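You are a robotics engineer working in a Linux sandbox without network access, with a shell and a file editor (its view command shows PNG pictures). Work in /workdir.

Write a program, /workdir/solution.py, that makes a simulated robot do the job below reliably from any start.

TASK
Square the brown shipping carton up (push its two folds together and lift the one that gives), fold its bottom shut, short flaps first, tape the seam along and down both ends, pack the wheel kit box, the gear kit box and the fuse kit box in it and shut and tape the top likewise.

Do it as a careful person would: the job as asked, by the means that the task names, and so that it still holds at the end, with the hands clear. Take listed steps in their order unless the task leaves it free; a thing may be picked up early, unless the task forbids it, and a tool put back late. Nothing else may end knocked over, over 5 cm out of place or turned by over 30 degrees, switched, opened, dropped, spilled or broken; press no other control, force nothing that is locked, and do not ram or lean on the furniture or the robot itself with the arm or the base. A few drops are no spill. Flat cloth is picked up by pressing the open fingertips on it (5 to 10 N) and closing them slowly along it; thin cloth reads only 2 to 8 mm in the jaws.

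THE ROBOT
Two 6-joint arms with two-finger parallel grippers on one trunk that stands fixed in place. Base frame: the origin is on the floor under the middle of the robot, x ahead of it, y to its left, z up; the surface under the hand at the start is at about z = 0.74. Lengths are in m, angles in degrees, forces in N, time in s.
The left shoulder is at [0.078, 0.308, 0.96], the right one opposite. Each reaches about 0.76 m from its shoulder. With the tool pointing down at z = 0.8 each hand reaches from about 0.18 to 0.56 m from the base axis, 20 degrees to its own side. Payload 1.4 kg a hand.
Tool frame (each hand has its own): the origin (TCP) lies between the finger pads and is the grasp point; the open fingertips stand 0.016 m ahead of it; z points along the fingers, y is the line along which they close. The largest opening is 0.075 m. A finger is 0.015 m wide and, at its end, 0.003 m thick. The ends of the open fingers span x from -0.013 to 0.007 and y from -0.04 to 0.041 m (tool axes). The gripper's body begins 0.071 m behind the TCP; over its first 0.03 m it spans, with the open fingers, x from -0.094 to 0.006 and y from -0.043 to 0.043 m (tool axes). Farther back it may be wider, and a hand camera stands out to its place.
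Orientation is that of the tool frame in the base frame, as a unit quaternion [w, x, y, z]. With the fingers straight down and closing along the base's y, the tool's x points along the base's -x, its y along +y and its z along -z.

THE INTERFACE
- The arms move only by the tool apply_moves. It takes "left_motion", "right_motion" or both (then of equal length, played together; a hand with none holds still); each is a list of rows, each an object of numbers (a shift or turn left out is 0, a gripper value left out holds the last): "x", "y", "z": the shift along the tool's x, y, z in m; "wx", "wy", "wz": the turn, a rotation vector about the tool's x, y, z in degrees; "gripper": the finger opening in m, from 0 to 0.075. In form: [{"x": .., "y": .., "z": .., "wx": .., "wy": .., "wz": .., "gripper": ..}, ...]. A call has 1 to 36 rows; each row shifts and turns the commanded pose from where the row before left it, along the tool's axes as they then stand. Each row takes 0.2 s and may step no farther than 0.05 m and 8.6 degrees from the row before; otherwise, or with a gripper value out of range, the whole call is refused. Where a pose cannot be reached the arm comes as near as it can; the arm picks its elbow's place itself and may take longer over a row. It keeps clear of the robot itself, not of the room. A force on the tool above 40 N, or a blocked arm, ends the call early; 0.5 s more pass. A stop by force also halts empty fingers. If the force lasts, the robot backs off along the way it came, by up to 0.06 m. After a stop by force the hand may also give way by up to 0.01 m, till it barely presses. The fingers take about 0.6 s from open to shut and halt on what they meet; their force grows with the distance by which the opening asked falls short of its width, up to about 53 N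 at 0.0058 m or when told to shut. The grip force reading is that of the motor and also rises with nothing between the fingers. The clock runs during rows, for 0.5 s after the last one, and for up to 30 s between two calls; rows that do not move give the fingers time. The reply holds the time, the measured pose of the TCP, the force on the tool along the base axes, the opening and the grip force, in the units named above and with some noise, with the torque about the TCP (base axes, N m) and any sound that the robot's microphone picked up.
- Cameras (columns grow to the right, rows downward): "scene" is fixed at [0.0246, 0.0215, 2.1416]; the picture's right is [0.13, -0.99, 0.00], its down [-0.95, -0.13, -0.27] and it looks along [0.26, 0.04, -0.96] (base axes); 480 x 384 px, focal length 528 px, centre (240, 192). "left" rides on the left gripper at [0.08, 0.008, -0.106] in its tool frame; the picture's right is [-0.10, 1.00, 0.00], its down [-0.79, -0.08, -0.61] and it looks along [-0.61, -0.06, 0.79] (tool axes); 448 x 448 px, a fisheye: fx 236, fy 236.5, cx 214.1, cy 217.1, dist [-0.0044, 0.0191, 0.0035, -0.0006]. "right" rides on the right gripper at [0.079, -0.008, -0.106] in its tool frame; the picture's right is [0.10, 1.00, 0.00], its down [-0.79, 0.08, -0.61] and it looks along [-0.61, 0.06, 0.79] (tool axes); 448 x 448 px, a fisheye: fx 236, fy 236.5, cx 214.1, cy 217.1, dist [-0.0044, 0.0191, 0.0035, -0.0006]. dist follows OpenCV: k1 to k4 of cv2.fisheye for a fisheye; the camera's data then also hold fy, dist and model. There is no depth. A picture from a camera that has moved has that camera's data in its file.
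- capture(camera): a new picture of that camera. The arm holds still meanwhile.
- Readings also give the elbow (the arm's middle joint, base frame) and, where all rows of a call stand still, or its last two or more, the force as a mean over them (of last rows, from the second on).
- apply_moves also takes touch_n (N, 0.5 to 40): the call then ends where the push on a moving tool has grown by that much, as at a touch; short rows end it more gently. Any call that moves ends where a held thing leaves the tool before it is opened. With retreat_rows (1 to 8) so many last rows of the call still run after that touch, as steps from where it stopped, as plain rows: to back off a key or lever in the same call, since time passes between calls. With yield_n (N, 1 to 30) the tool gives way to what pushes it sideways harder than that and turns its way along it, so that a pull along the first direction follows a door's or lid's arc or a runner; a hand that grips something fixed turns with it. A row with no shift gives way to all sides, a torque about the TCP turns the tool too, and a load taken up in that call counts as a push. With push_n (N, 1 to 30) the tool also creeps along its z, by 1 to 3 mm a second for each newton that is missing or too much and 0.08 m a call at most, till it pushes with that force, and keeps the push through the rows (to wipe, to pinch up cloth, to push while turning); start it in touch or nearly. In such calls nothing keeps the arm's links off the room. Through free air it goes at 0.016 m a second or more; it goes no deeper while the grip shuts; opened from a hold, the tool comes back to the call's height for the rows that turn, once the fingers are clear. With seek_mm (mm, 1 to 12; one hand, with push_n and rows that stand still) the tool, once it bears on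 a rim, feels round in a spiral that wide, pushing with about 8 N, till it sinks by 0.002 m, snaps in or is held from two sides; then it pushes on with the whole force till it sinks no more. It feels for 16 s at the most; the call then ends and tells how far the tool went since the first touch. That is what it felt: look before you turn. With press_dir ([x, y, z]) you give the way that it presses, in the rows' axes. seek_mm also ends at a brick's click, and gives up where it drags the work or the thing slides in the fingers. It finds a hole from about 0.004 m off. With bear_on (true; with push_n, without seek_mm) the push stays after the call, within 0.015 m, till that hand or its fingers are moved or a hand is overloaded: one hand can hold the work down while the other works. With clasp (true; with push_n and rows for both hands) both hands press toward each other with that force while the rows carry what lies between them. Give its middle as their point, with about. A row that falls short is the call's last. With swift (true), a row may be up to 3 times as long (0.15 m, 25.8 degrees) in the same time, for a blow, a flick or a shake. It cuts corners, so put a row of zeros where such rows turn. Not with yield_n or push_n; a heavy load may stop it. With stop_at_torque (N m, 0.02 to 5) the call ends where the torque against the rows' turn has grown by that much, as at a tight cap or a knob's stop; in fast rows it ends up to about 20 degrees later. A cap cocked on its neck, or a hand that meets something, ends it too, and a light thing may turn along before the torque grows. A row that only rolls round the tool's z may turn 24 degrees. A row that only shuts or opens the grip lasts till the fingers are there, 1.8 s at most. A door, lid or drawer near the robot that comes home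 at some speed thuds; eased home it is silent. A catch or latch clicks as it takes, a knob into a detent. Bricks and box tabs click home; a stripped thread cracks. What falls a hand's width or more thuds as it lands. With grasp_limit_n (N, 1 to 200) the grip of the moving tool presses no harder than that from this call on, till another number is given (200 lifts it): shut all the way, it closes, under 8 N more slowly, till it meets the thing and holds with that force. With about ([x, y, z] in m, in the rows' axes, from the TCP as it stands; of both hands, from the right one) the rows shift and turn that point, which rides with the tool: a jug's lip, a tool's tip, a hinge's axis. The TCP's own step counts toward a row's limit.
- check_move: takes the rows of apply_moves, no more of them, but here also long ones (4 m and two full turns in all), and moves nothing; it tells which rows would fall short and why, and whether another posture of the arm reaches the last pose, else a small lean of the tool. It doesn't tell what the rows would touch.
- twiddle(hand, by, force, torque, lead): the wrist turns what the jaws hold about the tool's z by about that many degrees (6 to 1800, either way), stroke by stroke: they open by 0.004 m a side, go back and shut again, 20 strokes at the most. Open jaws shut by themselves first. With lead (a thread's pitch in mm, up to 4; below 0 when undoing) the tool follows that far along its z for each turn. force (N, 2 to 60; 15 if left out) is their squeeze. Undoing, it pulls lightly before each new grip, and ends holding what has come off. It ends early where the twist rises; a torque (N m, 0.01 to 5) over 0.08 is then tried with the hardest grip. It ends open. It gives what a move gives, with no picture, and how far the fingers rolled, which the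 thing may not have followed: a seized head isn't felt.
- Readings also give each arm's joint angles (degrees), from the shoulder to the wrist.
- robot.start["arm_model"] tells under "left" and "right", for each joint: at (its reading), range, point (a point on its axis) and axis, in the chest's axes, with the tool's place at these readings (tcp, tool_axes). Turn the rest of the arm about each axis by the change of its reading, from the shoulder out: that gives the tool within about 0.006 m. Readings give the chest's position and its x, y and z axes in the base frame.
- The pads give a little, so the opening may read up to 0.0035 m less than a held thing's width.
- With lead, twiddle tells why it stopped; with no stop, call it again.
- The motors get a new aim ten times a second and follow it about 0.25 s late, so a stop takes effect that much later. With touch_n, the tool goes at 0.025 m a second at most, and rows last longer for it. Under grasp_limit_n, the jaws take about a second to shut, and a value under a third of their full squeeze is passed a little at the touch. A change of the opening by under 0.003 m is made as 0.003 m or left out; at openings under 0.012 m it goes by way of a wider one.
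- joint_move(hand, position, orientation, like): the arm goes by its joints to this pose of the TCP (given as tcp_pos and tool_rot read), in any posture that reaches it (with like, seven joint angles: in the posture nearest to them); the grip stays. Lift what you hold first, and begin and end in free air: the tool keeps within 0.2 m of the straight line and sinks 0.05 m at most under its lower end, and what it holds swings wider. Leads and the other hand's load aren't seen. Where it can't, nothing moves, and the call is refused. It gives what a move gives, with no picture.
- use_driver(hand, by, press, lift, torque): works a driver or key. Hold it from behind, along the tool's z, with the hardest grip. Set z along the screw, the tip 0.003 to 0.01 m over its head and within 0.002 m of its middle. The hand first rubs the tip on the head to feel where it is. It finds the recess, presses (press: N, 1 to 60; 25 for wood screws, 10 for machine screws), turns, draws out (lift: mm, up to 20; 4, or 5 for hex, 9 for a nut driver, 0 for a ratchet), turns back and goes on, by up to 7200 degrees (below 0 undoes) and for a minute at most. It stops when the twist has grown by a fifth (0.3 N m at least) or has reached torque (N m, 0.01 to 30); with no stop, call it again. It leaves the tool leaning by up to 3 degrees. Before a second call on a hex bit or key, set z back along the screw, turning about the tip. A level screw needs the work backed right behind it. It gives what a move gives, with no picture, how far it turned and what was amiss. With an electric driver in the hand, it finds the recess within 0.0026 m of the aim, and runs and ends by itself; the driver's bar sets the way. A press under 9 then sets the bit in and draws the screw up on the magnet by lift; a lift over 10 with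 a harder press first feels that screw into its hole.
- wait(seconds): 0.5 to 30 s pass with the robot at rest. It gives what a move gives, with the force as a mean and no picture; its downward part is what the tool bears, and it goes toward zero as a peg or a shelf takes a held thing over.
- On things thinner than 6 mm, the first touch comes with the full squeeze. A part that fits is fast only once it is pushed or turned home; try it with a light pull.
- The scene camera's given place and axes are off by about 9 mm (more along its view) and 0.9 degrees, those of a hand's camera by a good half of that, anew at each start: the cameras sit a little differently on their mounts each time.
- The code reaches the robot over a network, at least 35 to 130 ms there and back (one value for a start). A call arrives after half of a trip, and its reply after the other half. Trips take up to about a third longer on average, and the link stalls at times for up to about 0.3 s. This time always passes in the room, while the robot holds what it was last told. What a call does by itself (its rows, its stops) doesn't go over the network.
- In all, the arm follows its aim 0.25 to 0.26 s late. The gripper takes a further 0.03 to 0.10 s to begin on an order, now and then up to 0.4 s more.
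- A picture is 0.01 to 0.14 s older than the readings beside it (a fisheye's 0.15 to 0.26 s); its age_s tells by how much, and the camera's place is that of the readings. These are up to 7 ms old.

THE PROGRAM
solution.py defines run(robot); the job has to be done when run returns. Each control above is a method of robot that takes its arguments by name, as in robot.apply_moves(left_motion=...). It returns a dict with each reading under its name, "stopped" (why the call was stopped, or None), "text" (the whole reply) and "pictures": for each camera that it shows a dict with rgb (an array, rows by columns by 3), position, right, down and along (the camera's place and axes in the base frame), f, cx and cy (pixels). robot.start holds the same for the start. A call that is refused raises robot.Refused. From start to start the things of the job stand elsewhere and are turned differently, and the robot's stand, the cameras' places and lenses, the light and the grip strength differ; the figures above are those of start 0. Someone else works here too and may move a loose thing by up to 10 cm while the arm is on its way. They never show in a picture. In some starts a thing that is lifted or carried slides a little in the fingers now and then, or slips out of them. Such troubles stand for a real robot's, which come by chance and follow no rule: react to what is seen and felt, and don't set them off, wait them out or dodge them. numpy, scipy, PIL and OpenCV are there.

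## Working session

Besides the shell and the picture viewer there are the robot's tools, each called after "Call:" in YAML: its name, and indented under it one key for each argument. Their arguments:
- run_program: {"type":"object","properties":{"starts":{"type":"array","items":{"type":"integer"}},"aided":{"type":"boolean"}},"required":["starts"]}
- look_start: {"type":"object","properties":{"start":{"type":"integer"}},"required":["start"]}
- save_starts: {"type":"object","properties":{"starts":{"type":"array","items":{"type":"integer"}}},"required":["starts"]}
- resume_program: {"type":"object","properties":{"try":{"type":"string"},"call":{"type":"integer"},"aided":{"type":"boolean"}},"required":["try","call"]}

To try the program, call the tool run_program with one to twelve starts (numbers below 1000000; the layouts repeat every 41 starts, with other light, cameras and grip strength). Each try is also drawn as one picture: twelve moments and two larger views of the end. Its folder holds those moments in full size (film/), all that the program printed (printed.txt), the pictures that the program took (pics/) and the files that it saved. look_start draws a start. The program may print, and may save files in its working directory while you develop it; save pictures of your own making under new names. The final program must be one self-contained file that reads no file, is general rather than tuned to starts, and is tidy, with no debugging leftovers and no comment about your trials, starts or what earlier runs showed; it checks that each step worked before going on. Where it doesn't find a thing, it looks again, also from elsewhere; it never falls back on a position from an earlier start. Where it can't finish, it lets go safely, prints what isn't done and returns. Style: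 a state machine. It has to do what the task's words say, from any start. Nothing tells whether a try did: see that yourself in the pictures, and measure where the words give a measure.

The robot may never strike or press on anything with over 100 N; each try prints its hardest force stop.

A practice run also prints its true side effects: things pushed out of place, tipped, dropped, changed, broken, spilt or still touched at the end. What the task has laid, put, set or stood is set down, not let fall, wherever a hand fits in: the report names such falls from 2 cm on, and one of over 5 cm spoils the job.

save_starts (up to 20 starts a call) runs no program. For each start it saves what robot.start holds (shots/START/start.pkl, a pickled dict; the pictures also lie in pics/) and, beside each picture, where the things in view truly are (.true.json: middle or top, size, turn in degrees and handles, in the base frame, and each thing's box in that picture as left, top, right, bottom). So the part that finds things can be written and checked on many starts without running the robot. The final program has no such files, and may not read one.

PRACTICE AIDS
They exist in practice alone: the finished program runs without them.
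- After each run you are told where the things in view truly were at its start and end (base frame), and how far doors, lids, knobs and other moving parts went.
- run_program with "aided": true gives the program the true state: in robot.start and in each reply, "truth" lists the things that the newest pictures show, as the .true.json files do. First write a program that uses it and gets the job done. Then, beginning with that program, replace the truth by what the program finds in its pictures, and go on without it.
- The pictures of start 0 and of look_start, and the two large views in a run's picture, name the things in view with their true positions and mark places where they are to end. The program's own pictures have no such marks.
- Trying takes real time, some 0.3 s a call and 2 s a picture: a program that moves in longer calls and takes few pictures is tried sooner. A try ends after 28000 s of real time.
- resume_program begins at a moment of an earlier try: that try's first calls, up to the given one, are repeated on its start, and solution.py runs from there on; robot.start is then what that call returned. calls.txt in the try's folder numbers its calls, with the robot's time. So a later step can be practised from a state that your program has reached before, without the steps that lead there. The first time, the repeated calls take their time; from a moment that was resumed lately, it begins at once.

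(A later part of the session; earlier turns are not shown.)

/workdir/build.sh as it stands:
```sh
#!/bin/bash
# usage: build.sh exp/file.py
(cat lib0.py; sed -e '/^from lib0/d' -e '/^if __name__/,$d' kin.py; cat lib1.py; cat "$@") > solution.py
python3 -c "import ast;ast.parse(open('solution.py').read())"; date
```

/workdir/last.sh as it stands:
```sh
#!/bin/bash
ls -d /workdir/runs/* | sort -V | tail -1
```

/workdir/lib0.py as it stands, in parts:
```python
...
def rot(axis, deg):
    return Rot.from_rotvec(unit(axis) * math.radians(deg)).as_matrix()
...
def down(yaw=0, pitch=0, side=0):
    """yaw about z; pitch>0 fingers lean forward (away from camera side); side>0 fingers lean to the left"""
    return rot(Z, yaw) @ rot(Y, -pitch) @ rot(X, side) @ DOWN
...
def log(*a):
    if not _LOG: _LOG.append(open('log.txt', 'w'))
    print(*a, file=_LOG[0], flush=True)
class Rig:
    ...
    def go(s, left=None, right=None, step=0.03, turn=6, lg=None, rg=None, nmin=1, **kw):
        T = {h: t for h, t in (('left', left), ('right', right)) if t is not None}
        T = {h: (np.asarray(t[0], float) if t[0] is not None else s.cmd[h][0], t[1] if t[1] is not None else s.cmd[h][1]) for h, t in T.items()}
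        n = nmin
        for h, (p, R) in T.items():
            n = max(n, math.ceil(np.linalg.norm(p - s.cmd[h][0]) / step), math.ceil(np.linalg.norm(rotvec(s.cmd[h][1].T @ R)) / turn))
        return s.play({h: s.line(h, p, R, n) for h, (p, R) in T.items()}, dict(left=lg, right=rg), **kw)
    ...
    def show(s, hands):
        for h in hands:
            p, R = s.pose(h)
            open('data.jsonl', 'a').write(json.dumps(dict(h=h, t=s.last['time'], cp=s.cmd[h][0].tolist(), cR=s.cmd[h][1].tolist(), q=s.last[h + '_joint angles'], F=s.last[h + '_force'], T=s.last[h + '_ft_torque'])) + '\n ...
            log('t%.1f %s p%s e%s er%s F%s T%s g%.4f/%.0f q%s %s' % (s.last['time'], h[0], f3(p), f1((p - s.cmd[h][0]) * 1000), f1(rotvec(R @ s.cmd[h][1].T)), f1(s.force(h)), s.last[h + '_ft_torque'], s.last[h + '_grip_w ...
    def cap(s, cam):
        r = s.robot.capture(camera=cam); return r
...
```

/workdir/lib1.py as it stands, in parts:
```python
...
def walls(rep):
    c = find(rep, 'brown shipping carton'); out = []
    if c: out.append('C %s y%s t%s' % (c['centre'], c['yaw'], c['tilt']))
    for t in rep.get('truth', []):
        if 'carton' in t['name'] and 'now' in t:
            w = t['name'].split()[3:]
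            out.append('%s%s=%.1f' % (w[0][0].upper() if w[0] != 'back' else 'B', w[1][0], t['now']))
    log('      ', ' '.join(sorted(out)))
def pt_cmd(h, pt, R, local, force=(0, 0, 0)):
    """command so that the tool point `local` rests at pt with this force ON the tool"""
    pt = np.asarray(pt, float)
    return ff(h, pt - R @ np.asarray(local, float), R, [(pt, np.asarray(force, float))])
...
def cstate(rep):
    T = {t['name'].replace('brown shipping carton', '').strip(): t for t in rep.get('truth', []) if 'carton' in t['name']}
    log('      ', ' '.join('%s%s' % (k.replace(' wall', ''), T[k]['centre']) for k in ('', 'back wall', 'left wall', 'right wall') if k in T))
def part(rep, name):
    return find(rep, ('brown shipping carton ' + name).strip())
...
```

Call:
resume_program:
  try: "022_start32"
  call: 43
  aided: true

```text
start 32: the program crashed; ended at 88 s after 35 calls; force stops 0; side effects: order carton right is still touched; order carton left bottom is still touched; order carton right bottom is still touched; order carton front bottom is still touched; picture: runs/024_start32/film.png
truly, at the start (base frame, m): brown shipping carton middle [0.425, -0.16, 0.742], turned -90.0 degrees; wheel kit box middle [0.425, 0.185, 0.765], turned -90.0 degrees; brown shipping carton inside top [0.38, -0.16, 0.818], turned -90.0 degrees; gear kit box middle [0.517, 0.185, 0.768], turned -90.0 degrees; fuse kit box middle [0.337, 0.185, 0.762], turned -90.0 degrees; oak board middle [0.35, 0.44, 0.865], turned -90.0 degrees; battery lead middle [0.444, 0.623, 0.854], turned -90.0 degrees; brown shipping carton back wall middle [0.425, -0.31, 0.751], turned to 178.0 degrees (shut 90.0, open 0.0); battery lead middle [0.48, 0.623,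 0.854], turned -90.0 degrees; brown shipping carton back bottom flap middle [0.336, -0.31, 0.751], turned to 0.0 degrees (shut 90.0, open 0.0); sanding block middle [0.51, 0.4, 0.865], turned -90.0 degrees; brown shipping carton back top flap middle [0.514, -0.31, 0.751], turned to 0.0 degrees (shut 90.0, open 0.0); brown shipping carton front bottom flap middle [0.336, -0.16, 0.742], turned to 0.0 degrees (shut 90.0, open 0.0); brown shipping carton left wall middle [0.425, -0.125, 0.748], turned to 2.0 degrees (shut 90.0, open 0.0); brown shipping carton left bottom flap middle [0.34, -0.125, 0.748], turned to 0.0 degrees (shut 90.0, open 0.0); brown shipping carton front top flap middle [0.514, -0.16, 0.742], turned to 0.0 degrees (shut 90.0, open 0.0)
truly, at the end (base frame, m): brown shipping carton middle [0.33, -0.111, 0.866], turned -87.0 degrees; wheel kit box middle [0.425, 0.185, 0.765], turned -90.0 degrees; brown shipping carton inside top [0.407, -0.107, 0.911], turned -87.0 degrees; gear kit box middle [0.52, 0.192, 0.768], turned -91.0 degrees; fuse kit box middle [0.337, 0.185, 0.762], turned -90.0 degrees; brown shipping carton left bottom flap middle [0.402, 0.001, 0.951], turned to 4.7 degrees (shut 90.0, open 0.0); brown shipping carton right bottom flap middle [0.412, -0.203, 0.948], turned to 24.4 degrees (shut 90.0, open 0.0); brown shipping carton right wall middle [0.413, -0.219, 0.866], turned to 89.8 degrees (shut 90.0, open 0.0); brown shipping carton left wall middle [0.402, 0.004, 0.866], turned to 89.8 degrees (shut 90.0, open 0.0); brown shipping carton front bottom flap middle [0.33, -0.111, 0.955], turned to -0.4 degrees (shut 90.0, open 0.0); brown shipping carton right top flap middle [0.412, -0.219, 0.781], turned to -0.0 degrees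 (shut 90.0, open 0.0); brown shipping carton back bottom flap middle [0.484, -0.104, 0.955], turned to 0.0 degrees (shut 90.0, open 0.0); brown shipping carton left top flap middle [0.402, 0.004, 0.782], turned to 1.0 degrees (shut 90.0, open 0.0); brown shipping carton back wall middle [0.484, -0.104, 0.866], turned to 90.2 degrees (shut 90.0, open 0.0); brown shipping carton front top flap middle [0.33, -0.111, 0.778], turned to -0.6 degrees (shut 90.0, open 0.0); brown shipping carton back top flap middle [0.483, -0.104, 0.778], turned to 1.6 degrees (shut 90.0, open 0.0)
truly, parts that move: brown shipping carton back wall turns from 90 (shut) to 0 (open) degrees: 178 at the start, 89 to 178 on the way, 90.2 at the end; brown shipping carton back bottom flap turns from 90 (shut) to 0 (open) degrees: 0 at the start, 0 to 0 on the way, 0 at the end; brown shipping carton back top flap turns from 90 (shut) to 0 (open) degrees: 0 at the start, 0 to 1.6 on the way, 1.6 at the end; brown shipping carton front bottom flap turns from 90 (shut) to 0 (open) degrees: 0 at the start, -0.4 to 0.4 on the way, -0.4 at the end; brown shipping carton left wall turns from 90 (shut) to 0 (open) degrees: 2 at the start, 2 to 91 on the way, 89.8 at the end; brown shipping carton left bottom flap turns from 90 (shut) to 0 (open) degrees: 0 at the start, 0 to 6.2 on the way, 4.7 at the end; brown shipping carton front top flap turns from 90 (shut) to 0 (open) degrees: 0 at the start, -0.6 to 1 on the way, -0.6 at the end; brown shipping carton right wall turns from 90 (shut) to 0 (open) degrees: 91 at the start, 89.7 to 91 on the way, 89.8 at the end
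Traceback (most recent call last):
  File "solution.py", line 239, in run
    g.play({A: [pose(A, a, 0.055) for a in np.linspace(135, 60, 10)]})
    ~~~~~~^^^^^^^^^^^^^^^^^^^^^^^^^^^^^^^^^^^^^^^^^^^^^^^^^^^^^^^^^^^^
  File "solution.py", line 51, in play
    s.last = s.robot.apply_moves(**args, **kw)
             ~~~~~~~~~~~~~~~~~~~^^^^^^^^^^^^^^
Refused: row 1 steps farther than a row can; nothing moved
```

```bash
cd /workdir; cat $(./last.sh)/log.txt | sed 's/ T\[.*\] g[0-9./]* / /; s/ Bt=[-0-9.]*//; s/ Lt=[-0-9.]*//; s/ Rt=[-0-9.]*//; s/ Rw=[-0-9.]*//; s/ Bw=[-0-9.]*//'
```

```text
       Bb=0.0 C [0.331, -0.131, 0.866] y-87.0 t90 Fb=0.4 Ft=1.0 Lb=-0.0 Lw=91.0 Rb=-0.0
       [0.331, -0.131, 0.866] back[0.485, -0.12, 0.866] left[0.402, -0.014, 0.866] right[0.414, -0.237, 0.866]
t66.5 l p[0.3950 0.0678 0.9759] e[-2.2 -0.9 6.0] er[-0.7 -0.0 -0.3] F[5.2 -2.1 2.7] q[22, 14, 97, 41, 62, 24] 
t66.5 r p[0.4206 -0.3208 0.9708] e[-2.9 -2.4 -1.0] er[-1.3 0.3 -0.1] F[6.3 -2.5 2.9] q[-17, 25, 82, 71, 54, -21] 
t70.1 l p[0.3998 0.0533 0.9795] e[2.0 6.4 0.9] er[0.5 0.3 1.9] F[5.9 -2.5 2.9] q[30, 10, 100, 39, 63, -51] 
t70.1 r p[0.4180 -0.3058 0.9780] e[1.8 -7.9 -0.9] er[-1.1 -0.0 -1.8] F[5.1 -2.7 1.5] q[-13, 16, 90, 76, 51, -108] 
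t71.1 l p[0.3984 0.0455 0.9465] e[0.1 8.6 12.9] er[0.1 -1.7 -0.1] F[0.7 0.6 2.3] q[31, 10, 107, 29, 63, -52] 
t71.1 r p[0.4139 -0.2949 0.9785] e[-1.7 -7.0 -0.4] er[-1.2 -0.8 0.7] F[5.3 -2.7 1.7] q[-11, 14, 91, 76, 51, -109] 
t72.5 l p[0.3963 0.0080 0.9436] e[-3.4 10.1 4.8] er[0.4 -1.3 -0.5] F[-5.2 3.9 -2.2] q[35, 14, 104, 26, 64, -49] 
t72.5 r p[0.4110 -0.2583 0.9779] e[-1.4 -8.2 -2.7] er[-1.9 -0.9 0.8] F[6.6 -3.2 1.9] q[-5, 12, 94, 71, 50, -103] 
   a -1.3 r 0.0591 hb 0.0011 F 3
       Bb=0.0 C [0.331, -0.131, 0.866] y-87.0 t90 Fb=0.4 Ft=1.0 Lb=-0.0 Lw=91.0 Rb=-0.0
t74.0 l p[0.3971 0.0073 0.9442] e[-2.4 13.8 2.7] er[1.2 -1.2 0.4] F[-5.0 5.5 -2.1] q[36, 14, 104, 26, 64, -49] 
t74.0 r p[0.4124 -0.2399 0.9797] e[1.7 -9.6 -1.0] er[-1.5 -1.6 0.1] F[5.7 -3.8 1.8] q[-2, 10, 96, 67, 51, -98] 
   a 16.2 r 0.0623 hb 0.0004 F 3
       Bb=0.0 C [0.331, -0.123, 0.866] y-86.0 t90 Fb=0.4 Ft=1.0 Lb=0.4 Lw=90.8 Rb=5.2
t75.1 l p[0.3974 0.0095 0.9427] e[-2.1 15.5 1.5] er[1.9 -1.3 0.7] F[-4.1 4.8 -1.4] q[36, 14, 104, 26, 65, -49] 
t75.1 r p[0.4118 -0.2330 0.9710] e[3.1 -17.1 -0.6] er[-3.1 -1.6 0.1] F[7.2 -5.3 2.4] q[1, 10, 98, 64, 55, -94] 
   a 23.3 r 0.0541 hb 0.0026 F 3
       Bb=0.0 C [0.329, -0.12, 0.866] y-87.0 t90 Fb=0.4 Ft=1.0 Lb=1.9 Lw=90.6 Rb=9.9
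t76.0 l p[0.3970 0.0117 0.9418] e[-2.6 17.1 1.0] er[2.3 -1.1 0.8] F[-4.8 5.3 -1.6] q[36, 14, 104, 27, 65, -49] 
t76.0 r p[0.4099 -0.2316 0.9639] e[2.0 -20.9 -2.5] er[-3.8 -1.7 -0.5] F[7.3 -6.3 1.1] q[2, 9, 100, 62, 57, -92] 
   a 25.8 r 0.0466 hb 0.0049 F 3
       Bb=0.0 C [0.329, -0.117, 0.866] y-87.0 t90 Fb=0.4 Ft=1.0 Lb=2.4 Lw=90.5 Rb=9.9
t77.0 l p[0.3974 0.0122 0.9413] e[-1.8 23.4 -3.1] er[3.5 -0.6 1.7] F[-6.3 7.4 -0.8] q[36, 14, 104, 27, 66, -49] 
t77.0 r p[0.4101 -0.2303 0.9608] e[4.7 -25.9 -2.5] er[-5.2 -2.2 -1.1] F[7.1 -7.3 2.4] q[3, 9, 101, 61, 58, -91] 
   a 28.4 r 0.0438 hb 0.0054 F 4.5
       Bb=0.0 C [0.329, -0.116, 0.866] y-87.0 t90 Fb=0.4 Ft=1.0 Lb=2.9 Lw=90.5 Rb=10.7
t78.0 l p[0.3973 0.0118 0.9414] e[-1.5 28.4 -6.4] er[4.6 -0.3 2.5] F[-4.4 8.4 -1.9] q[36, 14, 104, 27, 66, -49] 
t78.0 r p[0.4087 -0.2287 0.9584] e[6.0 -30.2 -1.3] er[-6.2 -2.7 -1.2] F[5.2 -9.1 3.5] q[4, 9, 101, 60, 59, -91] 
   a 32.3 r 0.0423 hb 0.005 F 6.0
       Bb=0.0 C [0.329, -0.116, 0.866] y-87.0 t90 Fb=0.4 Ft=1.0 Lb=3.7 Lw=90.5 Rb=12.3
t78.9 l p[0.3973 0.0116 0.9415] e[-1.1 32.8 -9.3] er[5.6 -0.1 3.0] F[-4.6 9.6 -1.2] q[36, 14, 104, 27, 66, -49] 
t78.9 r p[0.4072 -0.2285 0.9535] e[7.7 -35.8 -0.5] er[-7.3 -3.3 -1.6] F[6.3 -10.1 3.2] q[4, 9, 102, 60, 60, -90] 
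   a 36.7 r 0.038 hb 0.0048 F 7.5
       Bb=0.0 C [0.329, -0.116, 0.866] y-87.0 t90 Fb=0.4 Ft=1.0 Lb=4.8 Lw=90.4 Rb=13.0
t79.8 l p[0.3974 0.0117 0.9415] e[-0.6 36.8 -11.8] er[6.3 0.2 3.5] F[-4.4 10.1 -0.8] q[36, 14, 104, 27, 66, -49] 
t79.8 r p[0.4041 -0.2288 0.9475] e[8.3 -40.9 0.6] er[-8.1 -3.5 -2.0] F[4.0 -11.6 3.9] q[5, 9, 103, 59, 61, -90] 
   a 42.5 r 0.0326 hb 0.0049 F 9.0
       Bb=0.0 C [0.329, -0.115, 0.866] y-87.0 t90 Fb=0.4 Ft=1.0 Lb=5.5 Lw=90.4 Rb=13.0
t80.9 l p[0.3965 0.0126 0.9405] e[-1.2 40.0 -14.3] er[7.0 0.5 3.9] F[-4.5 10.7 -0.2] q[36, 14, 104, 27, 66, -49] 
t80.9 r p[0.4019 -0.2283 0.9406] e[10.4 -44.0 3.5] er[-8.7 -4.3 -2.2] F[5.0 -14.0 6.2] q[6, 9, 104, 58, 62, -88] 
   a 51.3 r 0.0269 hb 0.0059 F 10.5
       Bb=0.0 C [0.329, -0.114, 0.866] y-87.0 t90 Fb=0.4 Ft=1.0 Lb=6.1 Lw=90.3 Rb=15.0
t82.2 l p[0.3960 0.0144 0.9395] e[-2.3 36.6 -11.9] er[6.6 0.2 3.3] F[-5.3 10.5 -0.2] q[36, 14, 104, 28, 66, -49] 
t82.2 r p[0.3999 -0.2280 0.9332] e[10.8 -42.0 8.5] er[-8.0 -4.6 -2.0] F[2.6 -12.4 8.1] q[7, 9, 106, 56, 64, -87] 
   a 63.8 r 0.0208 hb 0.0078 F 10.5
       Bb=0.0 C [0.328, -0.111, 0.866] y-87.0 t90 Fb=0.4 Ft=1.0 Lb=6.2 Lw=89.8 Rb=17.7
t83.3 l p[0.3962 0.0155 0.9390] e[-2.8 29.3 -7.0] er[5.3 -0.4 2.1] F[-4.2 8.5 0.3] q[36, 14, 104, 28, 66, -49] 
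t83.3 r p[0.3988 -0.2284 0.9284] e[12.7 -37.0 20.6] er[-6.1 -5.1 -1.6] F[3.3 -13.1 15.0] q[7, 9, 106, 55, 66, -86] 
   a 79.6 r 0.0257 hb 0.0089 F 10.5
       Bb=0.0 C [0.329, -0.111, 0.866] y-87.0 t90 Fb=0.4 Ft=0.7 Lb=6.2 Lw=89.9 Rb=20.6
t84.6 l p[0.3970 0.0168 0.9388] e[-2.7 18.4 0.3] er[3.2 -1.4 0.6] F[-4.2 5.0 -1.3] q[35, 14, 104, 28, 66, -49] 
t84.6 r p[0.3999 -0.2287 0.9282] e[16.7 -26.2 39.7] er[-3.1 -7.0 -1.8] F[1.6 -10.9 23.5] q[8, 8, 108, 53, 68, -83] 
   a 80.6 r 0.0249 hb 0.0102 F 10.5
       Bb=0.0 C [0.33, -0.111, 0.866] y-87.0 t90 Fb=-0.1 Ft=-0.0 Lb=4.7 Lw=89.8 Rb=23.0
t85.5 l p[0.3971 0.0168 0.9388] e[-2.6 18.7 0.1] er[3.3 -1.4 0.8] F[-4.9 6.4 -0.8] q[35, 14, 104, 28, 66, -49] 
t85.5 r p[0.3994 -0.2288 0.9276] e[20.4 -24.7 44.3] er[-2.7 -8.2 -1.8] F[0.3 -11.7 25.0] q[8, 8, 108, 52, 68, -83] 
   a 81.9 r 0.0247 hb 0.0102 F 12.0
       Bb=0.0 C [0.33, -0.111, 0.866] y-87.0 t90 Fb=-0.1 Ft=-0.2 Lb=4.7 Lw=89.8 Rb=23.2
t86.6 l p[0.3972 0.0168 0.9389] e[-2.5 18.4 0.3] er[3.2 -1.4 0.7] F[-3.9 6.0 0.0] q[35, 14, 104, 28, 67, -49] 
t86.6 r p[0.3982 -0.2292 0.9258] e[23.6 -22.9 48.1] er[-2.1 -9.2 -1.9] F[0.4 -11.0 27.1] q[8, 8, 108, 52, 69, -83] 
   a 85.7 r 0.0241 hb 0.0102 F 13.5
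       Bb=0.0 C [0.33, -0.111, 0.866] y-87.0 t90 Fb=-0.2 Ft=-0.4 Lb=4.7 Lw=89.8 Rb=23.7
t87.7 l p[0.3974 0.0171 0.9388] e[-2.4 15.2 2.3] er[2.5 -1.6 0.3] F[-2.5 3.9 0.4] q[35, 14, 104, 28, 67, -49] 
t87.7 r p[0.3984 -0.2299 0.9228] e[28.8 -18.0 53.1] er[-0.9 -10.2 -1.7] F[1.5 -9.4 29.2] q[9, 8, 109, 52, 69, -82] 
```

```bash
cd /workdir; cat > lg.sh <<'EOF'
#!/bin/bash
cat $(./last.sh)/log.txt | sed 's/ T\[.*\] g[0-9./]* / /; s/ Rw=[-0-9.]*//; s/ Bw=[-0-9.]*//; s/ t90//' | tail -${1:-200}
EOF
chmod +x lg.sh
cat > exp/e21.py <<'EOF'
def run(robot):
    g = Rig(robot)
    r = g.cap('scene'); walls(r); cstate(r)
    Hh = {h: np.array(part(r, h + ' wall')['centre']) + 0.047 * Z for h in ('left', 'right')}
    yaw = 3; loc = (-0.01, 0, 0.016)
    N = {h: s * (rot(Z, yaw) @ Y) for h, s in (('left', 1), ('right', -1))}
    def ori(h): return rot(Y, -10) @ down(yaw - 90 * (1 if h == 'left' else -1), 35)
    def pose(h, d, z, F=0.0, Fz=0.0):
        return pt_cmd(h, Hh[h] + z * Z + (0.003 - d) * N[h], ori(h), loc, F * N[h] + Fz * Z)
    g.go(left=(g.cmd['left'][0] + 0.08 * Z + 0.04 * Y, down(0, 15, -35)), right=(g.cmd['right'][0] + 0.08 * Z - 0.04 * Y, down(0, 15, 35)))
    g.go(left=pose('left', -0.04, 0.03), right=pose('right', -0.04, 0.062), lg=0.055, rg=0.055)
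    A, B = 'right', 'left'
    for d, F in ((0.01, 2), (0.02, 3), (0.03, 4), (0.035, 5), (0.04, 6), (0.04, 7.5), (0.04, 9)):
        g.go(**{A: pose(A, d, 0.062, F), B: pose(B, 0, 0.02, F)}, step=0.008, show=False)
        g.show([A])
        r = g.cap('scene'); walls(r)
        if part(r, 'right bottom flap')['now'] > 30: break
    g.cap('right')
    for d, z, Fh, Fz in ((0.05, 0.045, 4, 2), (0.06, 0.03, 3, 3), (0.06, 0.015, 2, 4), (0.06, 0, 0, 4), (0.055, -0.015, 0, 4), (0.05, -0.03, 0, 4), (0.04, -0.04, 0, 4), (0.03, -0.05, 0, 4), (0.03, -0.06, 0, 4), (0.04, -0.04, 0, 0), (0.055, -0.01, 0, 0), (0.055, 0.04, 0, 0)):
        g.go(**{A: pose(A, d, z, Fh, Fz), B: pose(B, 0, 0.02, Fh)}, step=0.008, show=False)
        g.show([A])
        r = g.cap('scene'); walls(r)
EOF
./build.sh exp/e21.py
```

```text
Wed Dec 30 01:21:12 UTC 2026
```

Call:
resume_program:
  try: "022_start32"
  call: 43
  aided: true

```text
start 32: the program ran to its end; ended at 97 s after 42 calls; force stops 0; side effects: none; picture: runs/025_start32/film.png
truly, at the start (base frame, m): brown shipping carton middle [0.425, -0.16, 0.742], turned -90.0 degrees; wheel kit box middle [0.425, 0.185, 0.765], turned -90.0 degrees; brown shipping carton inside top [0.38, -0.16, 0.818], turned -90.0 degrees; gear kit box middle [0.517, 0.185, 0.768], turned -90.0 degrees; fuse kit box middle [0.337, 0.185, 0.762], turned -90.0 degrees; oak board middle [0.35, 0.44, 0.865], turned -90.0 degrees; battery lead middle [0.444, 0.623, 0.854], turned -90.0 degrees; brown shipping carton back wall middle [0.425, -0.31, 0.751], turned to 178.0 degrees (shut 90.0, open 0.0); battery lead middle [0.48, 0.623, 0.854], turned -90.0 degrees; brown shipping carton back bottom flap middle [0.336, -0.31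, 0.751], turned to 0.0 degrees (shut 90.0, open 0.0); sanding block middle [0.51, 0.4, 0.865], turned -90.0 degrees; brown shipping carton back top flap middle [0.514, -0.31, 0.751], turned to 0.0 degrees (shut 90.0, open 0.0); brown shipping carton front bottom flap middle [0.336, -0.16, 0.742], turned to 0.0 degrees (shut 90.0, open 0.0); brown shipping carton left wall middle [0.425, -0.125, 0.748], turned to 2.0 degrees (shut 90.0, open 0.0); brown shipping carton left bottom flap middle [0.34, -0.125, 0.748], turned to 0.0 degrees (shut 90.0, open 0.0); brown shipping carton front top flap middle [0.514, -0.16, 0.742], turned to 0.0 degrees (shut 90.0, open 0.0)
truly, at the end (base frame, m): brown shipping carton middle [0.33, -0.187, 0.866], turned -85.0 degrees; wheel kit box middle [0.425, 0.185, 0.765], turned -90.0 degrees; brown shipping carton inside top [0.407, -0.18, 0.911], turned -85.0 degrees; gear kit box middle [0.52, 0.192, 0.768], turned -91.0 degrees; fuse kit box middle [0.337, 0.185, 0.762], turned -90.0 degrees; brown shipping carton right bottom flap middle [0.415, -0.257, 0.921], turned to 78.6 degrees (shut 90.0, open 0.0); brown shipping carton front bottom flap middle [0.33, -0.187, 0.955], turned to -0.4 degrees (shut 90.0, open 0.0); brown shipping carton left bottom flap middle [0.397, -0.073, 0.951], turned to 1.4 degrees (shut 90.0, open 0.0); brown shipping carton back bottom flap middle [0.484, -0.18, 0.955], turned to 0.0 degrees (shut 90.0, open 0.0); brown shipping carton back wall middle [0.484, -0.18, 0.866], turned to 92.6 degrees (shut 90.0, open 0.0); brown shipping carton left wall middle [0.397, -0.072, 0.866], turned to 87.4 degrees (shut 90.0, open 0.0); brown shipping carton right wall middle [0.417, -0.295, 0.866],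 turned to 87.4 degrees (shut 90.0, open 0.0); brown shipping carton right top flap middle [0.417, -0.295, 0.782], turned to -0.0 degrees (shut 90.0, open 0.0); brown shipping carton front top flap middle [0.331, -0.187, 0.778], turned to 1.0 degrees (shut 90.0, open 0.0); brown shipping carton left top flap middle [0.397, -0.072, 0.782], turned to 1.0 degrees (shut 90.0, open 0.0); brown shipping carton back top flap middle [0.484, -0.18, 0.778], turned to 0.1 degrees (shut 90.0, open 0.0)
truly, parts that move: brown shipping carton back wall turns from 90 (shut) to 0 (open) degrees: 178 at the start, 89 to 178 on the way, 92.6 at the end; brown shipping carton back bottom flap turns from 90 (shut) to 0 (open) degrees: 0 at the start, 0 to 0 on the way, 0 at the end; brown shipping carton back top flap turns from 90 (shut) to 0 (open) degrees: 0 at the start, 0 to 0.1 on the way, 0.1 at the end; brown shipping carton front bottom flap turns from 90 (shut) to 0 (open) degrees: 0 at the start, -0.4 to 0.4 on the way, -0.4 at the end; brown shipping carton left wall turns from 90 (shut) to 0 (open) degrees: 2 at the start, 2 to 91 on the way, 87.4 at the end; brown shipping carton left bottom flap turns from 90 (shut) to 0 (open) degrees: 0 at the start, 0 to 6.8 on the way, 1.4 at the end; brown shipping carton front top flap turns from 90 (shut) to 0 (open) degrees: 0 at the start, 0 to 1 on the way, 1 at the end; brown shipping carton right wall turns from 90 (shut) to 0 (open) degrees: 91 at the start, 87.2 to 91 on the way, 87.4 at the end
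```

```bash
cd /workdir; ./lg.sh
```

```text
       Bb=0.0 Bt=-0.0 C [0.331, -0.131, 0.866] y-87.0 Fb=0.4 Ft=1.0 Lb=-0.0 Lt=1.0 Lw=91.0 Rb=-0.0 Rt=-0.0
       [0.331, -0.131, 0.866] back[0.485, -0.12, 0.866] left[0.402, -0.014, 0.866] right[0.414, -0.237, 0.866]
t66.4 l p[0.3957 0.0675 0.9764] e[-1.5 -1.2 6.5] er[-0.8 -0.2 -0.2] F[5.5 -2.3 2.8] q[22, 14, 97, 41, 62, 24] 
t66.4 r p[0.4203 -0.3206 0.9705] e[-3.2 -2.2 -1.3] er[-1.3 0.4 -0.1] F[6.3 -2.4 2.9] q[-17, 25, 82, 71, 54, -21] 
t70.3 l p[0.3995 0.0512 0.9510] e[1.9 4.9 0.9] er[0.0 -0.4 0.9] F[5.1 -2.6 2.0] q[32, 12, 102, 36, 67, -52] 
t70.3 r p[0.4186 -0.3022 0.9823] e[2.7 -4.9 -0.1] er[-0.2 -1.1 -0.5] F[6.0 -2.8 2.0] q[-10, 13, 91, 74, 54, -106] 
t72.5 r p[0.4097 -0.2448 0.9827] e[-2.1 -5.6 -1.2] er[-1.3 -1.0 0.6] F[5.7 -2.1 1.6] q[-1, 9, 96, 68, 54, -96] 
       Bb=0.0 Bt=-0.0 C [0.332, -0.124, 0.867] y-86.0 Fb=0.4 Ft=1.0 Lb=1.2 Lt=1.0 Lw=90.5 Rb=1.7 Rt=-0.0
t73.6 r p[0.4111 -0.2362 0.9822] e[0.6 -11.0 -2.6] er[-2.4 -1.0 0.4] F[7.0 -4.6 2.3] q[1, 9, 96, 67, 55, -95] 
       Bb=0.0 Bt=-0.0 C [0.333, -0.121, 0.866] y-86.0 Fb=0.4 Ft=1.0 Lb=4.3 Lt=1.0 Lw=90.5 Rb=5.5 Rt=-0.0
t74.7 r p[0.4129 -0.2288 0.9835] e[3.6 -17.6 -2.3] er[-3.6 -1.8 -0.1] F[6.6 -5.8 2.9] q[2, 9, 96, 65, 56, -93] 
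       Bb=0.0 Bt=-0.0 C [0.333, -0.12, 0.866] y-86.0 Fb=0.4 Ft=1.0 Lb=4.7 Lt=1.0 Lw=90.3 Rb=11.5 Rt=-0.0
t75.9 r p[0.4126 -0.2245 0.9841] e[4.4 -22.3 -2.8] er[-4.4 -2.0 -0.7] F[6.0 -5.6 3.9] q[3, 9, 96, 65, 56, -92] 
       Bb=0.0 Bt=-0.0 C [0.333, -0.12, 0.866] y-86.0 Fb=0.4 Ft=1.0 Lb=4.8 Lt=1.0 Lw=90.3 Rb=15.2 Rt=-0.0
t77.0 r p[0.4114 -0.2150 0.9861] e[4.2 -21.8 -1.9] er[-4.9 -2.4 -0.8] F[5.9 -6.2 4.3] q[4, 8, 97, 64, 56, -91] 
       Bb=0.0 Bt=-0.0 C [0.333, -0.12, 0.866] y-86.0 Fb=0.4 Ft=1.0 Lb=5.0 Lt=1.0 Lw=90.3 Rb=23.4 Rt=-0.0
t78.1 r p[0.4111 -0.2134 0.9856] e[5.3 -26.1 -4.0] er[-6.0 -2.4 -1.4] F[5.4 -6.1 2.4] q[5, 8, 97, 64, 56, -90] 
       Bb=0.0 Bt=-0.0 C [0.333, -0.12, 0.866] y-86.0 Fb=0.4 Ft=1.0 Lb=6.0 Lt=1.0 Lw=90.3 Rb=25.0 Rt=-0.0
t79.5 r p[0.4096 -0.2103 0.9851] e[5.2 -28.9 -6.1] er[-7.1 -2.5 -1.6] F[4.9 -5.3 2.7] q[5, 8, 97, 64, 56, -90] 
       Bb=0.0 Bt=-0.0 C [0.332, -0.124, 0.866] y-86.0 Fb=0.4 Ft=1.0 Lb=6.6 Lt=1.0 Lw=90.3 Rb=30.9 Rt=-0.0
t81.2 r p[0.4083 -0.1988 0.9697] e[3.5 -5.2 7.7] er[-0.3 -3.0 0.4] F[6.0 -2.3 4.8] q[6, 8, 101, 58, 54, -88] 
       Bb=0.0 Bt=-0.0 C [0.332, -0.125, 0.867] y-86.0 Fb=0.4 Ft=1.0 Lb=5.4 Lt=1.0 Lw=90.3 Rb=49.5 Rt=-0.0
t82.5 r p[0.4077 -0.1905 0.9583] e[5.1 -1.5 15.7] er[0.8 -3.8 0.7] F[2.6 -2.5 6.4] q[8, 8, 104, 54, 54, -86] 
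       Bb=0.0 Bt=-0.0 C [0.332, -0.124, 0.866] y-86.0 Fb=0.4 Ft=1.0 Lb=4.8 Lt=1.0 Lw=90.3 Rb=64.4 Rt=-0.0
t83.8 r p[0.4076 -0.1897 0.9456] e[7.0 4.7 22.4] er[2.3 -4.7 1.2] F[0.0 0.4 6.6] q[8, 8, 107, 51, 54, -86] 
       Bb=0.0 Bt=-0.0 C [0.332, -0.125, 0.867] y-86.0 Fb=0.4 Ft=1.0 Lb=3.1 Lt=1.0 Lw=90.3 Rb=80.4 Rt=-0.0
t85.2 r p[0.4068 -0.1952 0.9270] e[5.6 7.4 20.5] er[2.5 -4.5 1.6] F[-0.4 1.8 6.6] q[8, 9, 110, 47, 56, -86] 
       Bb=0.0 Bt=-0.0 C [0.332, -0.126, 0.867] y-86.0 Fb=0.4 Ft=1.0 Lb=2.1 Lt=1.0 Lw=90.3 Rb=104.0 Rt=-0.0
t86.3 r p[0.4040 -0.2020 0.9062] e[3.0 5.5 14.4] er[1.4 -3.1 0.9] F[0.0 1.8 2.7] q[7, 10, 112, 45, 56, -86] 
       Bb=0.0 Bt=0.0 C [0.329, -0.171, 0.866] y-86.0 Fb=-0.4 Ft=1.0 Lb=1.4 Lt=1.0 Lw=87.3 Rb=107.4 Rt=-0.0
t87.5 r p[0.4036 -0.2090 0.8907] e[2.6 3.4 13.6] er[0.6 -2.6 0.7] F[0.4 0.4 4.4] q[6, 12, 114, 43, 57, -87] 
       Bb=0.0 Bt=0.0 C [0.329, -0.171, 0.866] y-86.0 Fb=-0.4 Ft=1.0 Lb=1.4 Lt=1.0 Lw=87.3 Rb=118.3 Rt=-0.0
t88.6 r p[0.4039 -0.2195 0.8798] e[2.5 2.6 12.3] er[0.3 -2.4 0.5] F[-0.7 1.9 4.7] q[4, 13, 115, 42, 57, -89] 
       Bb=0.0 Bt=0.0 C [0.329, -0.175, 0.866] y-86.0 Fb=-0.4 Ft=1.0 Lb=1.4 Lt=1.0 Lw=87.3 Rb=127.5 Rt=-0.0
t89.7 r p[0.4043 -0.2299 0.8702] e[2.4 2.0 12.4] er[-0.1 -2.2 0.5] F[-0.2 2.1 4.7] q[3, 14, 116, 41, 57, -91] 
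       Bb=0.0 Bt=0.1 C [0.329, -0.178, 0.866] y-86.0 Fb=-0.4 Ft=1.0 Lb=1.4 Lt=1.0 Lw=87.3 Rb=136.9 Rt=-0.0
t90.8 r p[0.4053 -0.2312 0.8611] e[3.6 0.7 13.1] er[-0.1 -2.4 0.5] F[-1.2 1.4 5.3] q[2, 15, 117, 39, 57, -91] 
       Bb=0.0 Bt=0.1 C [0.329, -0.178, 0.866] y-86.0 Fb=-0.4 Ft=1.0 Lb=1.4 Lt=1.0 Lw=87.3 Rb=141.9 Rt=-0.0
t92.5 r p[0.4061 -0.2239 0.8717] e[-5.6 -6.5 -8.7] er[-1.1 -0.4 0.7] F[-1.7 -0.4 -2.1] q[4, 14, 116, 40, 56, -90] 
       Bb=0.0 Bt=0.1 C [0.33, -0.183, 0.866] y-85.0 Fb=-0.4 Ft=1.0 Lb=1.4 Lt=1.0 Lw=87.3 Rb=131.4 Rt=-0.0
t94.2 r p[0.4070 -0.2075 0.9010] e[-3.9 -5.1 -9.4] er[-0.4 -0.6 0.9] F[-0.1 -0.3 -3.9] q[6, 11, 113, 44, 56, -88] 
       Bb=0.0 Bt=0.1 C [0.33, -0.185, 0.866] y-85.0 Fb=-0.4 Ft=1.0 Lb=1.4 Lt=1.0 Lw=87.3 Rb=104.6 Rt=-0.0
t96.4 r p[0.4074 -0.2071 0.9499] e[-3.5 -4.7 -10.5] er[-0.7 -0.7 0.7] F[0.5 -1.4 -3.0] q[6, 8, 104, 55, 57, -87] 
       Bb=0.0 Bt=0.1 C [0.33, -0.187, 0.866] y-85.0 Fb=-0.4 Ft=1.0 Lb=1.4 Lt=1.0 Lw=87.4 Rb=78.6 Rt=-0.0
```

```bash
cd /workdir
grep -l gun_keys exp/*; cat exp/e8.py; cat runs/01[0-2]*/log.txt | head -70 | cut -c1-220
```

```text
exp/e7.py
exp/e8.py
def run(robot):
    g = Rig(robot)
    g.cmd['right'] = (np.array([0.493, -0.562, 0.769]) + rot(Z, 19) @ np.array([-0.05, -0.017, 0]) + 0.13 * Z, rot(Z, 19) @ down(180, -20))
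    pull = 135; u = rot(Z, pull) @ X; C = np.array([0.54, -0.28, 0.765]); gp = ((0.19, -0.0335, 0), 20, True); O = 0 * Z; F = 8 * Z
    jgo(g, 'right', *gun_cmd('right', C - 0.07 * u + 0.05 * Z, pull, 45, gp, O))
    g.go(left=([0.54, -0.02, 0.85], down(-75, 35)))
    K = [(C - 0.07 * u + 0.05 * Z, 45, O, 0), (C - 0.07 * u, 45, F, 0), (C - 0.05 * u, 45, F, 4), (C - 0.03 * u, 45, F, 8), (C - 0.01 * u, 65, F, 4), (C + 0.01 * u, 85, F, 4), (C + 0.03 * u, 105, F, 4), (C + 0.05 * u, 120, F, 4), (C + 0.06 * u + 0.04 * Z, 90, O, 0)]
    for a, b in zip(K, K[1:]):
        if not gun_keys(g, 'right', [a, b], pull, gp): break
        truth(g.cap('left'), 'tape')
    g.cap('scene')
t2.4 r p[0.3264 -0.2969 0.8068] e[-3.6 3.1 6.8] er[0.3 0.8 -1.0] F[1.0 0.8 2.0] T[0.02, 0.12, -0.08] g0.0000/44 q[0, 22, 121, 38, 90, 1] 
t3.7 r p[0.3316 -0.2983 0.7759] e[1.6 1.7 5.9] er[0.2 -0.3 -0.2] F[-0.4 0.9 2.9] T[-0.01, 0.09, -0.03] g0.0000/44 q[0, 26, 123, 30, 90, 0] 
t4.7 r p[0.3321 -0.2979 0.7613] e[2.1 2.1 6.3] er[0.2 -0.3 -0.1] F[0.3 0.2 2.0] T[0.01, 0.09, 0.0] g0.0000/43 q[0, 29, 123, 27, 90, 0] 
t5.6 r p[0.3340 -0.2983 0.7556] e[4.0 1.7 10.6] er[0.3 -0.6 -0.2] F[-0.5 1.2 8.9] T[0.0, 0.06, -0.05] g0.0000/44 q[0, 30, 123, 26, 90, 0] 
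t6.6 r p[0.3339 -0.2984 0.7554] e[3.9 1.6 20.4] er[0.3 -0.6 -0.2] F[-2.6 1.2 18.1] T[0.04, 0.02, -0.06] g0.0000/44 q[0, 30, 123, 26, 90, 0] 
t7.5 r p[0.3340 -0.2983 0.7552] e[4.0 1.7 30.2] er[0.3 -0.2 -0.2] F[-3.4 0.4 26.3] T[0.08, -0.15, -0.02] g0.0000/44 q[0, 30, 123, 26, 90, 0] 
t8.3 r p[0.3340 -0.2983 0.7552] e[4.0 1.7 30.2] er[0.3 -0.2 -0.1] F[-4.4 0.2 26.1] T[-0.03, -0.16, -0.02] g0.0000/44 q[0, 30, 123, 26, 90, 0] 
t9.2 r p[0.3322 -0.2982 0.7528] e[2.2 1.8 37.8] er[0.3 0.7 -0.1] F[-4.7 0.1 32.4] T[0.1, -0.16, -0.05] g0.0000/44 q[0, 31, 122, 27, 90, 0] 
t10.5 r p[0.3346 -0.2970 0.7554] e[4.6 3.0 50.4] er[0.5 0.9 -0.2] F[-0.4 -0.2 5.2] T[0.05, -0.06, 0.03] g0.0000/0 q[0, 31, 122, 28, 90, 0] stopped in row 2 (right hand): the force on the tool passed its limit at 43 N (th
   >> ['stops so far: 1, the hardest at 43 N', 'stopped in row 2 (right hand): the force on the tool passed its limit at 43 N (the readings are from after the stop); the commanded pose is now the measured one']
t11.9 r p[0.3343 -0.2978 0.7554] e[4.3 2.2 30.4] er[0.6 0.8 -0.2] F[1.1 2.0 27.6] T[-0.04, 0.07, -0.11] g0.0000/0 q[0, 31, 122, 28, 89, 0] 
   >> ['stops so far: 1, the hardest at 43 N']
t13.0 r p[0.3343 -0.2977 0.7556] e[4.3 2.3 10.6] er[0.6 0.3 -0.2] F[4.7 1.7 11.7] T[-0.02, 0.06, -0.08] g0.0000/0 q[0, 31, 122, 27, 89, 0] 
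   >> ['stops so far: 1, the hardest at 43 N']
t14.8 r p[0.3232 -0.2982 0.7885] e[-6.8 1.8 -11.5] er[0.3 1.1 0.0] F[-0.7 1.4 -2.7] T[0.07, -0.05, -0.01] g0.0000/0 q[0, 24, 123, 34, 90, 0] 
   >> ['stops so far: 1, the hardest at 43 N']
t16.9 r p[0.3248 -0.2985 0.7933] e[-5.2 1.5 -6.7] er[0.0 2.7 0.3] F[4.6 0.1 -2.6] T[0.03, 0.15, -0.01] g0.0000/0 q[0, 0, 162, -19, 90, 0] 
   >> ['stops so far: 1, the hardest at 43 N']
t18.3 r p[0.3262 -0.2994 0.7682] e[-3.8 0.6 -1.8] er[0.1 1.4 0.1] F[0.4 1.3 4.4] T[0.03, 0.1, -0.04] g0.0000/0 q[0, 10, 164, -32, 90, 0] 
   >> ['stops so far: 1, the hardest at 43 N']
t19.2 r p[0.3265 -0.2991 0.7534] e[-3.5 0.9 -1.6] er[0.1 1.4 0.1] F[1.5 0.5 4.1] T[0.04, 0.08, 0.01] g0.0000/0 q[0, 16, 164, -39, 90, 0] 
   >> ['stops so far: 1, the hardest at 43 N']
t20.2 r p[0.3278 -0.2993 0.7475] e[-2.2 0.7 2.5] er[0.1 0.4 0.1] F[-4.5 0.3 11.2] T[0.06, 0.07, -0.02] g0.0000/0 q[0, 19, 165, -44, 90, 0] 
   >> ['stops so far: 1, the hardest at 43 N']
t21.1 r p[0.3276 -0.2997 0.7458] e[-2.4 0.3 10.8] er[0.2 -1.9 0.2] F[-19.9 1.3 32.3] T[0.0, -0.12, -0.09] g0.0000/0 q[0, 22, 167, -51, 90, 0] 
   >> ['stops so far: 1, the hardest at 43 N']
t22.0 r p[0.3272 -0.2992 0.7459] e[-2.8 0.8 20.9] er[0.2 -3.2 0.2] F[-3.2 0.7 -2.4] T[-0.04, -0.13, -0.03] g0.0000/0 q[0, 23, 168, -54, 90, 0] stopped in row 2 (right hand): the force on the tool passed its limit at 53 N
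   >> ['stops so far: 2, the hardest at 53 N', 'stopped in row 2 (right hand): the force on the tool passed its limit at 53 N (the readings are from after the stop); the commanded pose is now the measured one']
t23.3 r p[0.3270 -0.2988 0.7457] e[-3.0 1.2 20.7] er[0.2 -3.7 0.3] F[-4.1 0.6 2.1] T[-0.01, -0.17, -0.02] g0.0000/0 q[0, 24, 169, -56, 90, 0] stopped in row 3 (right hand): the force on the tool passed its limit at 60 N 
   >> ['stops so far: 3, the hardest at 60 N', 'stopped in row 3 (right hand): the force on the tool passed its limit at 60 N (the readings are from after the stop); the commanded pose is now the measured one']
t24.6 r p[0.3267 -0.2987 0.7455] e[-3.3 1.3 30.5] er[0.2 -5.0 0.3] F[-2.4 -0.6 -3.5] T[-0.03, -0.16, -0.01] g0.0000/0 q[0, 26, 170, -60, 90, 0] stopped in row 4 (right hand): the force on the tool passed its limit at 48 
   >> ['stops so far: 4, the hardest at 60 N', 'stopped in row 4 (right hand): the force on the tool passed its limit at 48 N (the readings are from after the stop); the commanded pose is now the measured one']
t25.9 r p[0.3265 -0.2989 0.7448] e[-3.5 1.1 39.8] er[0.2 -6.7 0.3] F[-3.7 0.6 -3.1] T[-0.05, -0.09, -0.01] g0.0000/0 q[0, 28, 171, -66, 90, 0] stopped in row 4 (right hand): the force on the tool passed its limit at 57 N
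   >> ['stops so far: 5, the hardest at 60 N', 'stopped in row 4 (right hand): the force on the tool passed its limit at 57 N (the readings are from after the stop); the commanded pose is now the measured one']
t27.3 r p[0.3268 -0.2987 0.7453] e[-3.2 1.3 20.3] er[0.2 -5.2 0.3] F[-3.7 0.4 5.2] T[-0.07, 0.02, -0.02] g0.0000/0 q[0, 26, 170, -61, 90, 0] stopped in row 3 (right hand): the force on the tool passed its limit at 48 N (
   >> ['stops so far: 6, the hardest at 60 N', 'stopped in row 3 (right hand): the force on the tool passed its limit at 48 N (the readings are from after the stop); the commanded pose is now the measured one']
t28.1 r p[0.3278 -0.2992 0.7466] e[-2.2 0.8 1.6] er[0.2 -1.9 0.1] F[-9.8 0.1 7.3] T[0.01, -0.16, 0.05] g0.0000/0 q[0, 21, 167, -50, 90, 0] 
   >> ['stops so far: 6, the hardest at 60 N']
t29.8 r p[0.3315 -0.2995 0.7967] e[1.5 0.5 -3.3] er[0.2 -0.9 0.1] F[-0.6 0.0 -2.9] T[0.05, -0.07, 0.01] g0.0000/0 q[0, 0, 163, -24, 90, 0] 
   >> ['stops so far: 6, the hardest at 60 N']
t31.3 r p[0.3217 -0.2992 0.7479] e[-8.3 0.8 47.9] er[0.3 2.1 0.1] F[-2.4 0.1 -4.1] T[-0.06, -0.13, -0.02] g0.0000/0 q[0, 17, 165, -40, 90, 0] stopped in row 5 (right hand): the force on the tool passed its limit at 89 N 
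   >> ['stops so far: 7, the hardest at 89 N', 'stopped in row 5 (right hand): the force on the tool passed its limit at 89 N (the readings are from after the stop); the commanded pose is now the measured one']
t32.4 r p[0.3214 -0.2991 0.7474] e[-8.6 0.9 47.4] er[0.4 0.7 0.3] F[-3.5 0.8 -0.9] T[-0.04, -0.1, -0.02] g0.0000/0 q[0, 18, 166, -44, 90, 0] stopped in row 3 (right hand): the force on the tool passed its limit at 49 N (
   >> ['stops so far: 8, the hardest at 89 N', 'stopped in row 3 (right hand): the force on the tool passed its limit at 49 N (the readings are from after the stop); the commanded pose is now the measured one']
t33.5 r p[0.3342 -0.2985 0.8000] e[4.2 1.5 0.0] er[0.3 -1.2 0.2] F[-0.4 -0.8 -3.8] T[0.03, -0.09, 0.04] g0.0000/0 q[0, -1, 163, -23, 90, 0] 
   >> ['stops so far: 8, the hardest at 89 N']
t25.1 r p[0.5034 -0.2350 0.9627] e[-12.9 -3.9 -56.1] er[2.8 13.5 -2.2] F[6.1 -0.9 -4.6] T[0.2, 0.44, -0.14] g0.0218/57 q[1, 4, 139, -33, 58, -54] 
t27.1 l p[0.5483 -0.0285 0.8612] e[8.3 -8.5 11.2] er[-2.7 -2.5 -1.9] F[-10.1 4.7 -2.2] T[-0.06, -0.02, -0.09] g0.0750/0 q[29, 60, 45, 46, 64, -41] 
      red tape gun [0.534, -0.269, 0.945] y-37.0 t92
t28.9 r p[0.5032 -0.2345 0.9231] e[-15.2 -3.4 -43.3] er[1.9 11.2 -1.6] F[0.7 -0.8 -0.2] T[0.2, 0.44, -0.08] g0.0218/57 q[1, 12, 144, -47, 57, -56] 
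      red tape gun [0.534, -0.269, 0.905] y-36.0 t93
t30.7 r p[0.5004 -0.2339 0.9165] e[20.4 -4.7 38.1] er[-2.5 -9.3 -0.0] F[-0.2 -0.5 6.2] T[-0.45, -0.18, -0.08] g0.0218/57 q[1, 13, 145, -49, 57, -55] 
      red tape gun [0.533, -0.268, 0.901] y-36.0 t94
t31.9 r p[0.4814 -0.2135 0.9139] e[24.0 -2.4 34.4] er[-2.7 -10.0 1.1] F[4.3 -0.1 0.8] T[-0.42, -0.46, 0.07] g0.0218/57 q[5, 11, 149, -53, 60, -55] 
      red tape gun [0.515, -0.247, 0.9] y-35.0 t94
t33.8 r p[0.4784 -0.2134 0.9133] e[63.4 -1.2 88.9] er[-5.1 -25.8 3.2] F[-0.4 0.0 -1.3] T[-0.15, -0.05, -0.06] g0.0218/58 q[5, 11, 150, -55, 60, -55] stopped in row 4 (right hand): the arm was blocked; the commanded pose 
   >> ['stops so far: 1', 'stopped in row 4 (right hand): the arm was blocked; the commanded pose is now the measured one']
      red tape gun [0.512, -0.246, 0.9] y-35.0 t94
t25.2 r p[0.5125 -0.2554 0.9633] e[-11.5 -3.5 -56.3] er[3.0 12.8 -1.7] F[6.6 -1.2 -4.7] T[0.23, 0.44, -0.13] g0.0218/57 q[-1, 4, 138, -34, 61, -54] 
t27.2 l p[0.5489 -0.0288 0.8611] e[8.9 -8.8 11.1] er[-2.6 -2.4 -2.2] F[-9.6 4.4 -2.1] T[-0.06, -0.02, -0.09] g0.0750/0 q[29, 61, 44, 46, 64, -42] 
t28.9 r p[0.5074 -0.2543 0.9165] e[19.3 -5.8 38.5] er[-2.5 -8.8 -0.0] F[0.1 -1.1 5.9] T[-0.4, -0.18, -0.03] g0.0218/57 q[-1, 13, 144, -50, 60, -54] 
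      red tape gun [0.537, -0.292, 0.901] y-41.0 t94
t29.9 r p[0.5021 -0.2298 0.9137] e[21.0 -2.1 34.2] er[-1.9 -10.4 1.0] F[1.2 -1.2 -0.9] T[-0.46, -0.52, 0.07] g0.0218/57 q[4, 12, 144, -47, 65, -56] 
      red tape gun [0.532, -0.267, 0.9] y-42.0 t91
t31.1 r p[0.4979 -0.2078 0.9145] e[23.2 -0.9 33.7] er[-1.2 -10.1 0.8] F[0.0 -1.2 -1.2] T[-0.3, -0.6, 0.09] g0.0218/57 q[9, 10, 143, -40, 70, -56] 
      red tape gun [0.527, -0.247, 0.9] y-46.0 t88
t32.7 r p[0.5195 -0.2475 0.9427] e[16.0 -5.7 24.5] er[-3.3 -8.1 -0.2] F[-2.8 1.0 1.3] T[-0.27, -0.33, -0.03] g0.0218/57 q[-1, 9, 130, -22, 58, -45] 
      red tape gun [0.541, -0.279, 0.913] y-46.0 t90
t34.3 r p[0.5593 -0.2834 0.9543] e[11.8 -5.5 19.4] er[-2.9 -6.1 -0.8] F[-4.7 1.4 1.7] T[-0.17, -0.08, -0.04] g0.0218/57 q[-9, 19, 110, -5, 47, -36] 
      red tape gun [0.571, -0.307, 0.913] y-47.0 t90
```

```bash
cd /workdir; cat exp/e6.py; ls runs | head -30; ls runs/009*/pics | head -30
```

```text
def run(robot):
    g = Rig(robot)
    for R in (down(0), down(0, 40)):
        g.go(right=([0.33, -0.3, 0.80], R), rg=0.0)
        for z in (0.77, 0.755, 0.745, 0.735, 0.725, 0.725, 0.715, 0.705, 0.725, 0.745, 0.8):
            g.go(right=([0.33, -0.3, z], R), step=0.01)
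    g.go(right=([0.33, -0.3, 0.70], R), step=0.02)
    g.go(right=([0.33, -0.3, 0.70], R), step=0.02)
    g.go(right=([0.33, -0.3, 0.80], R), step=0.02)
004_start4
005_start4
006_start4
007_start4
008_start4
009_start4
010_start4
011_start4
012_start4
013_start32
014_start32
015_start32
016_start32
017_start32
018_start32
019_start32
020_start32
021_start32
022_start32
023_start32
024_start32
025_start32
024_left.json
024_left.png
026_left.json
026_left.png
028_left.json
028_left.png
029_scene.json
029_scene.png
031_left.json
031_left.png
032_scene.json
032_scene.png
```

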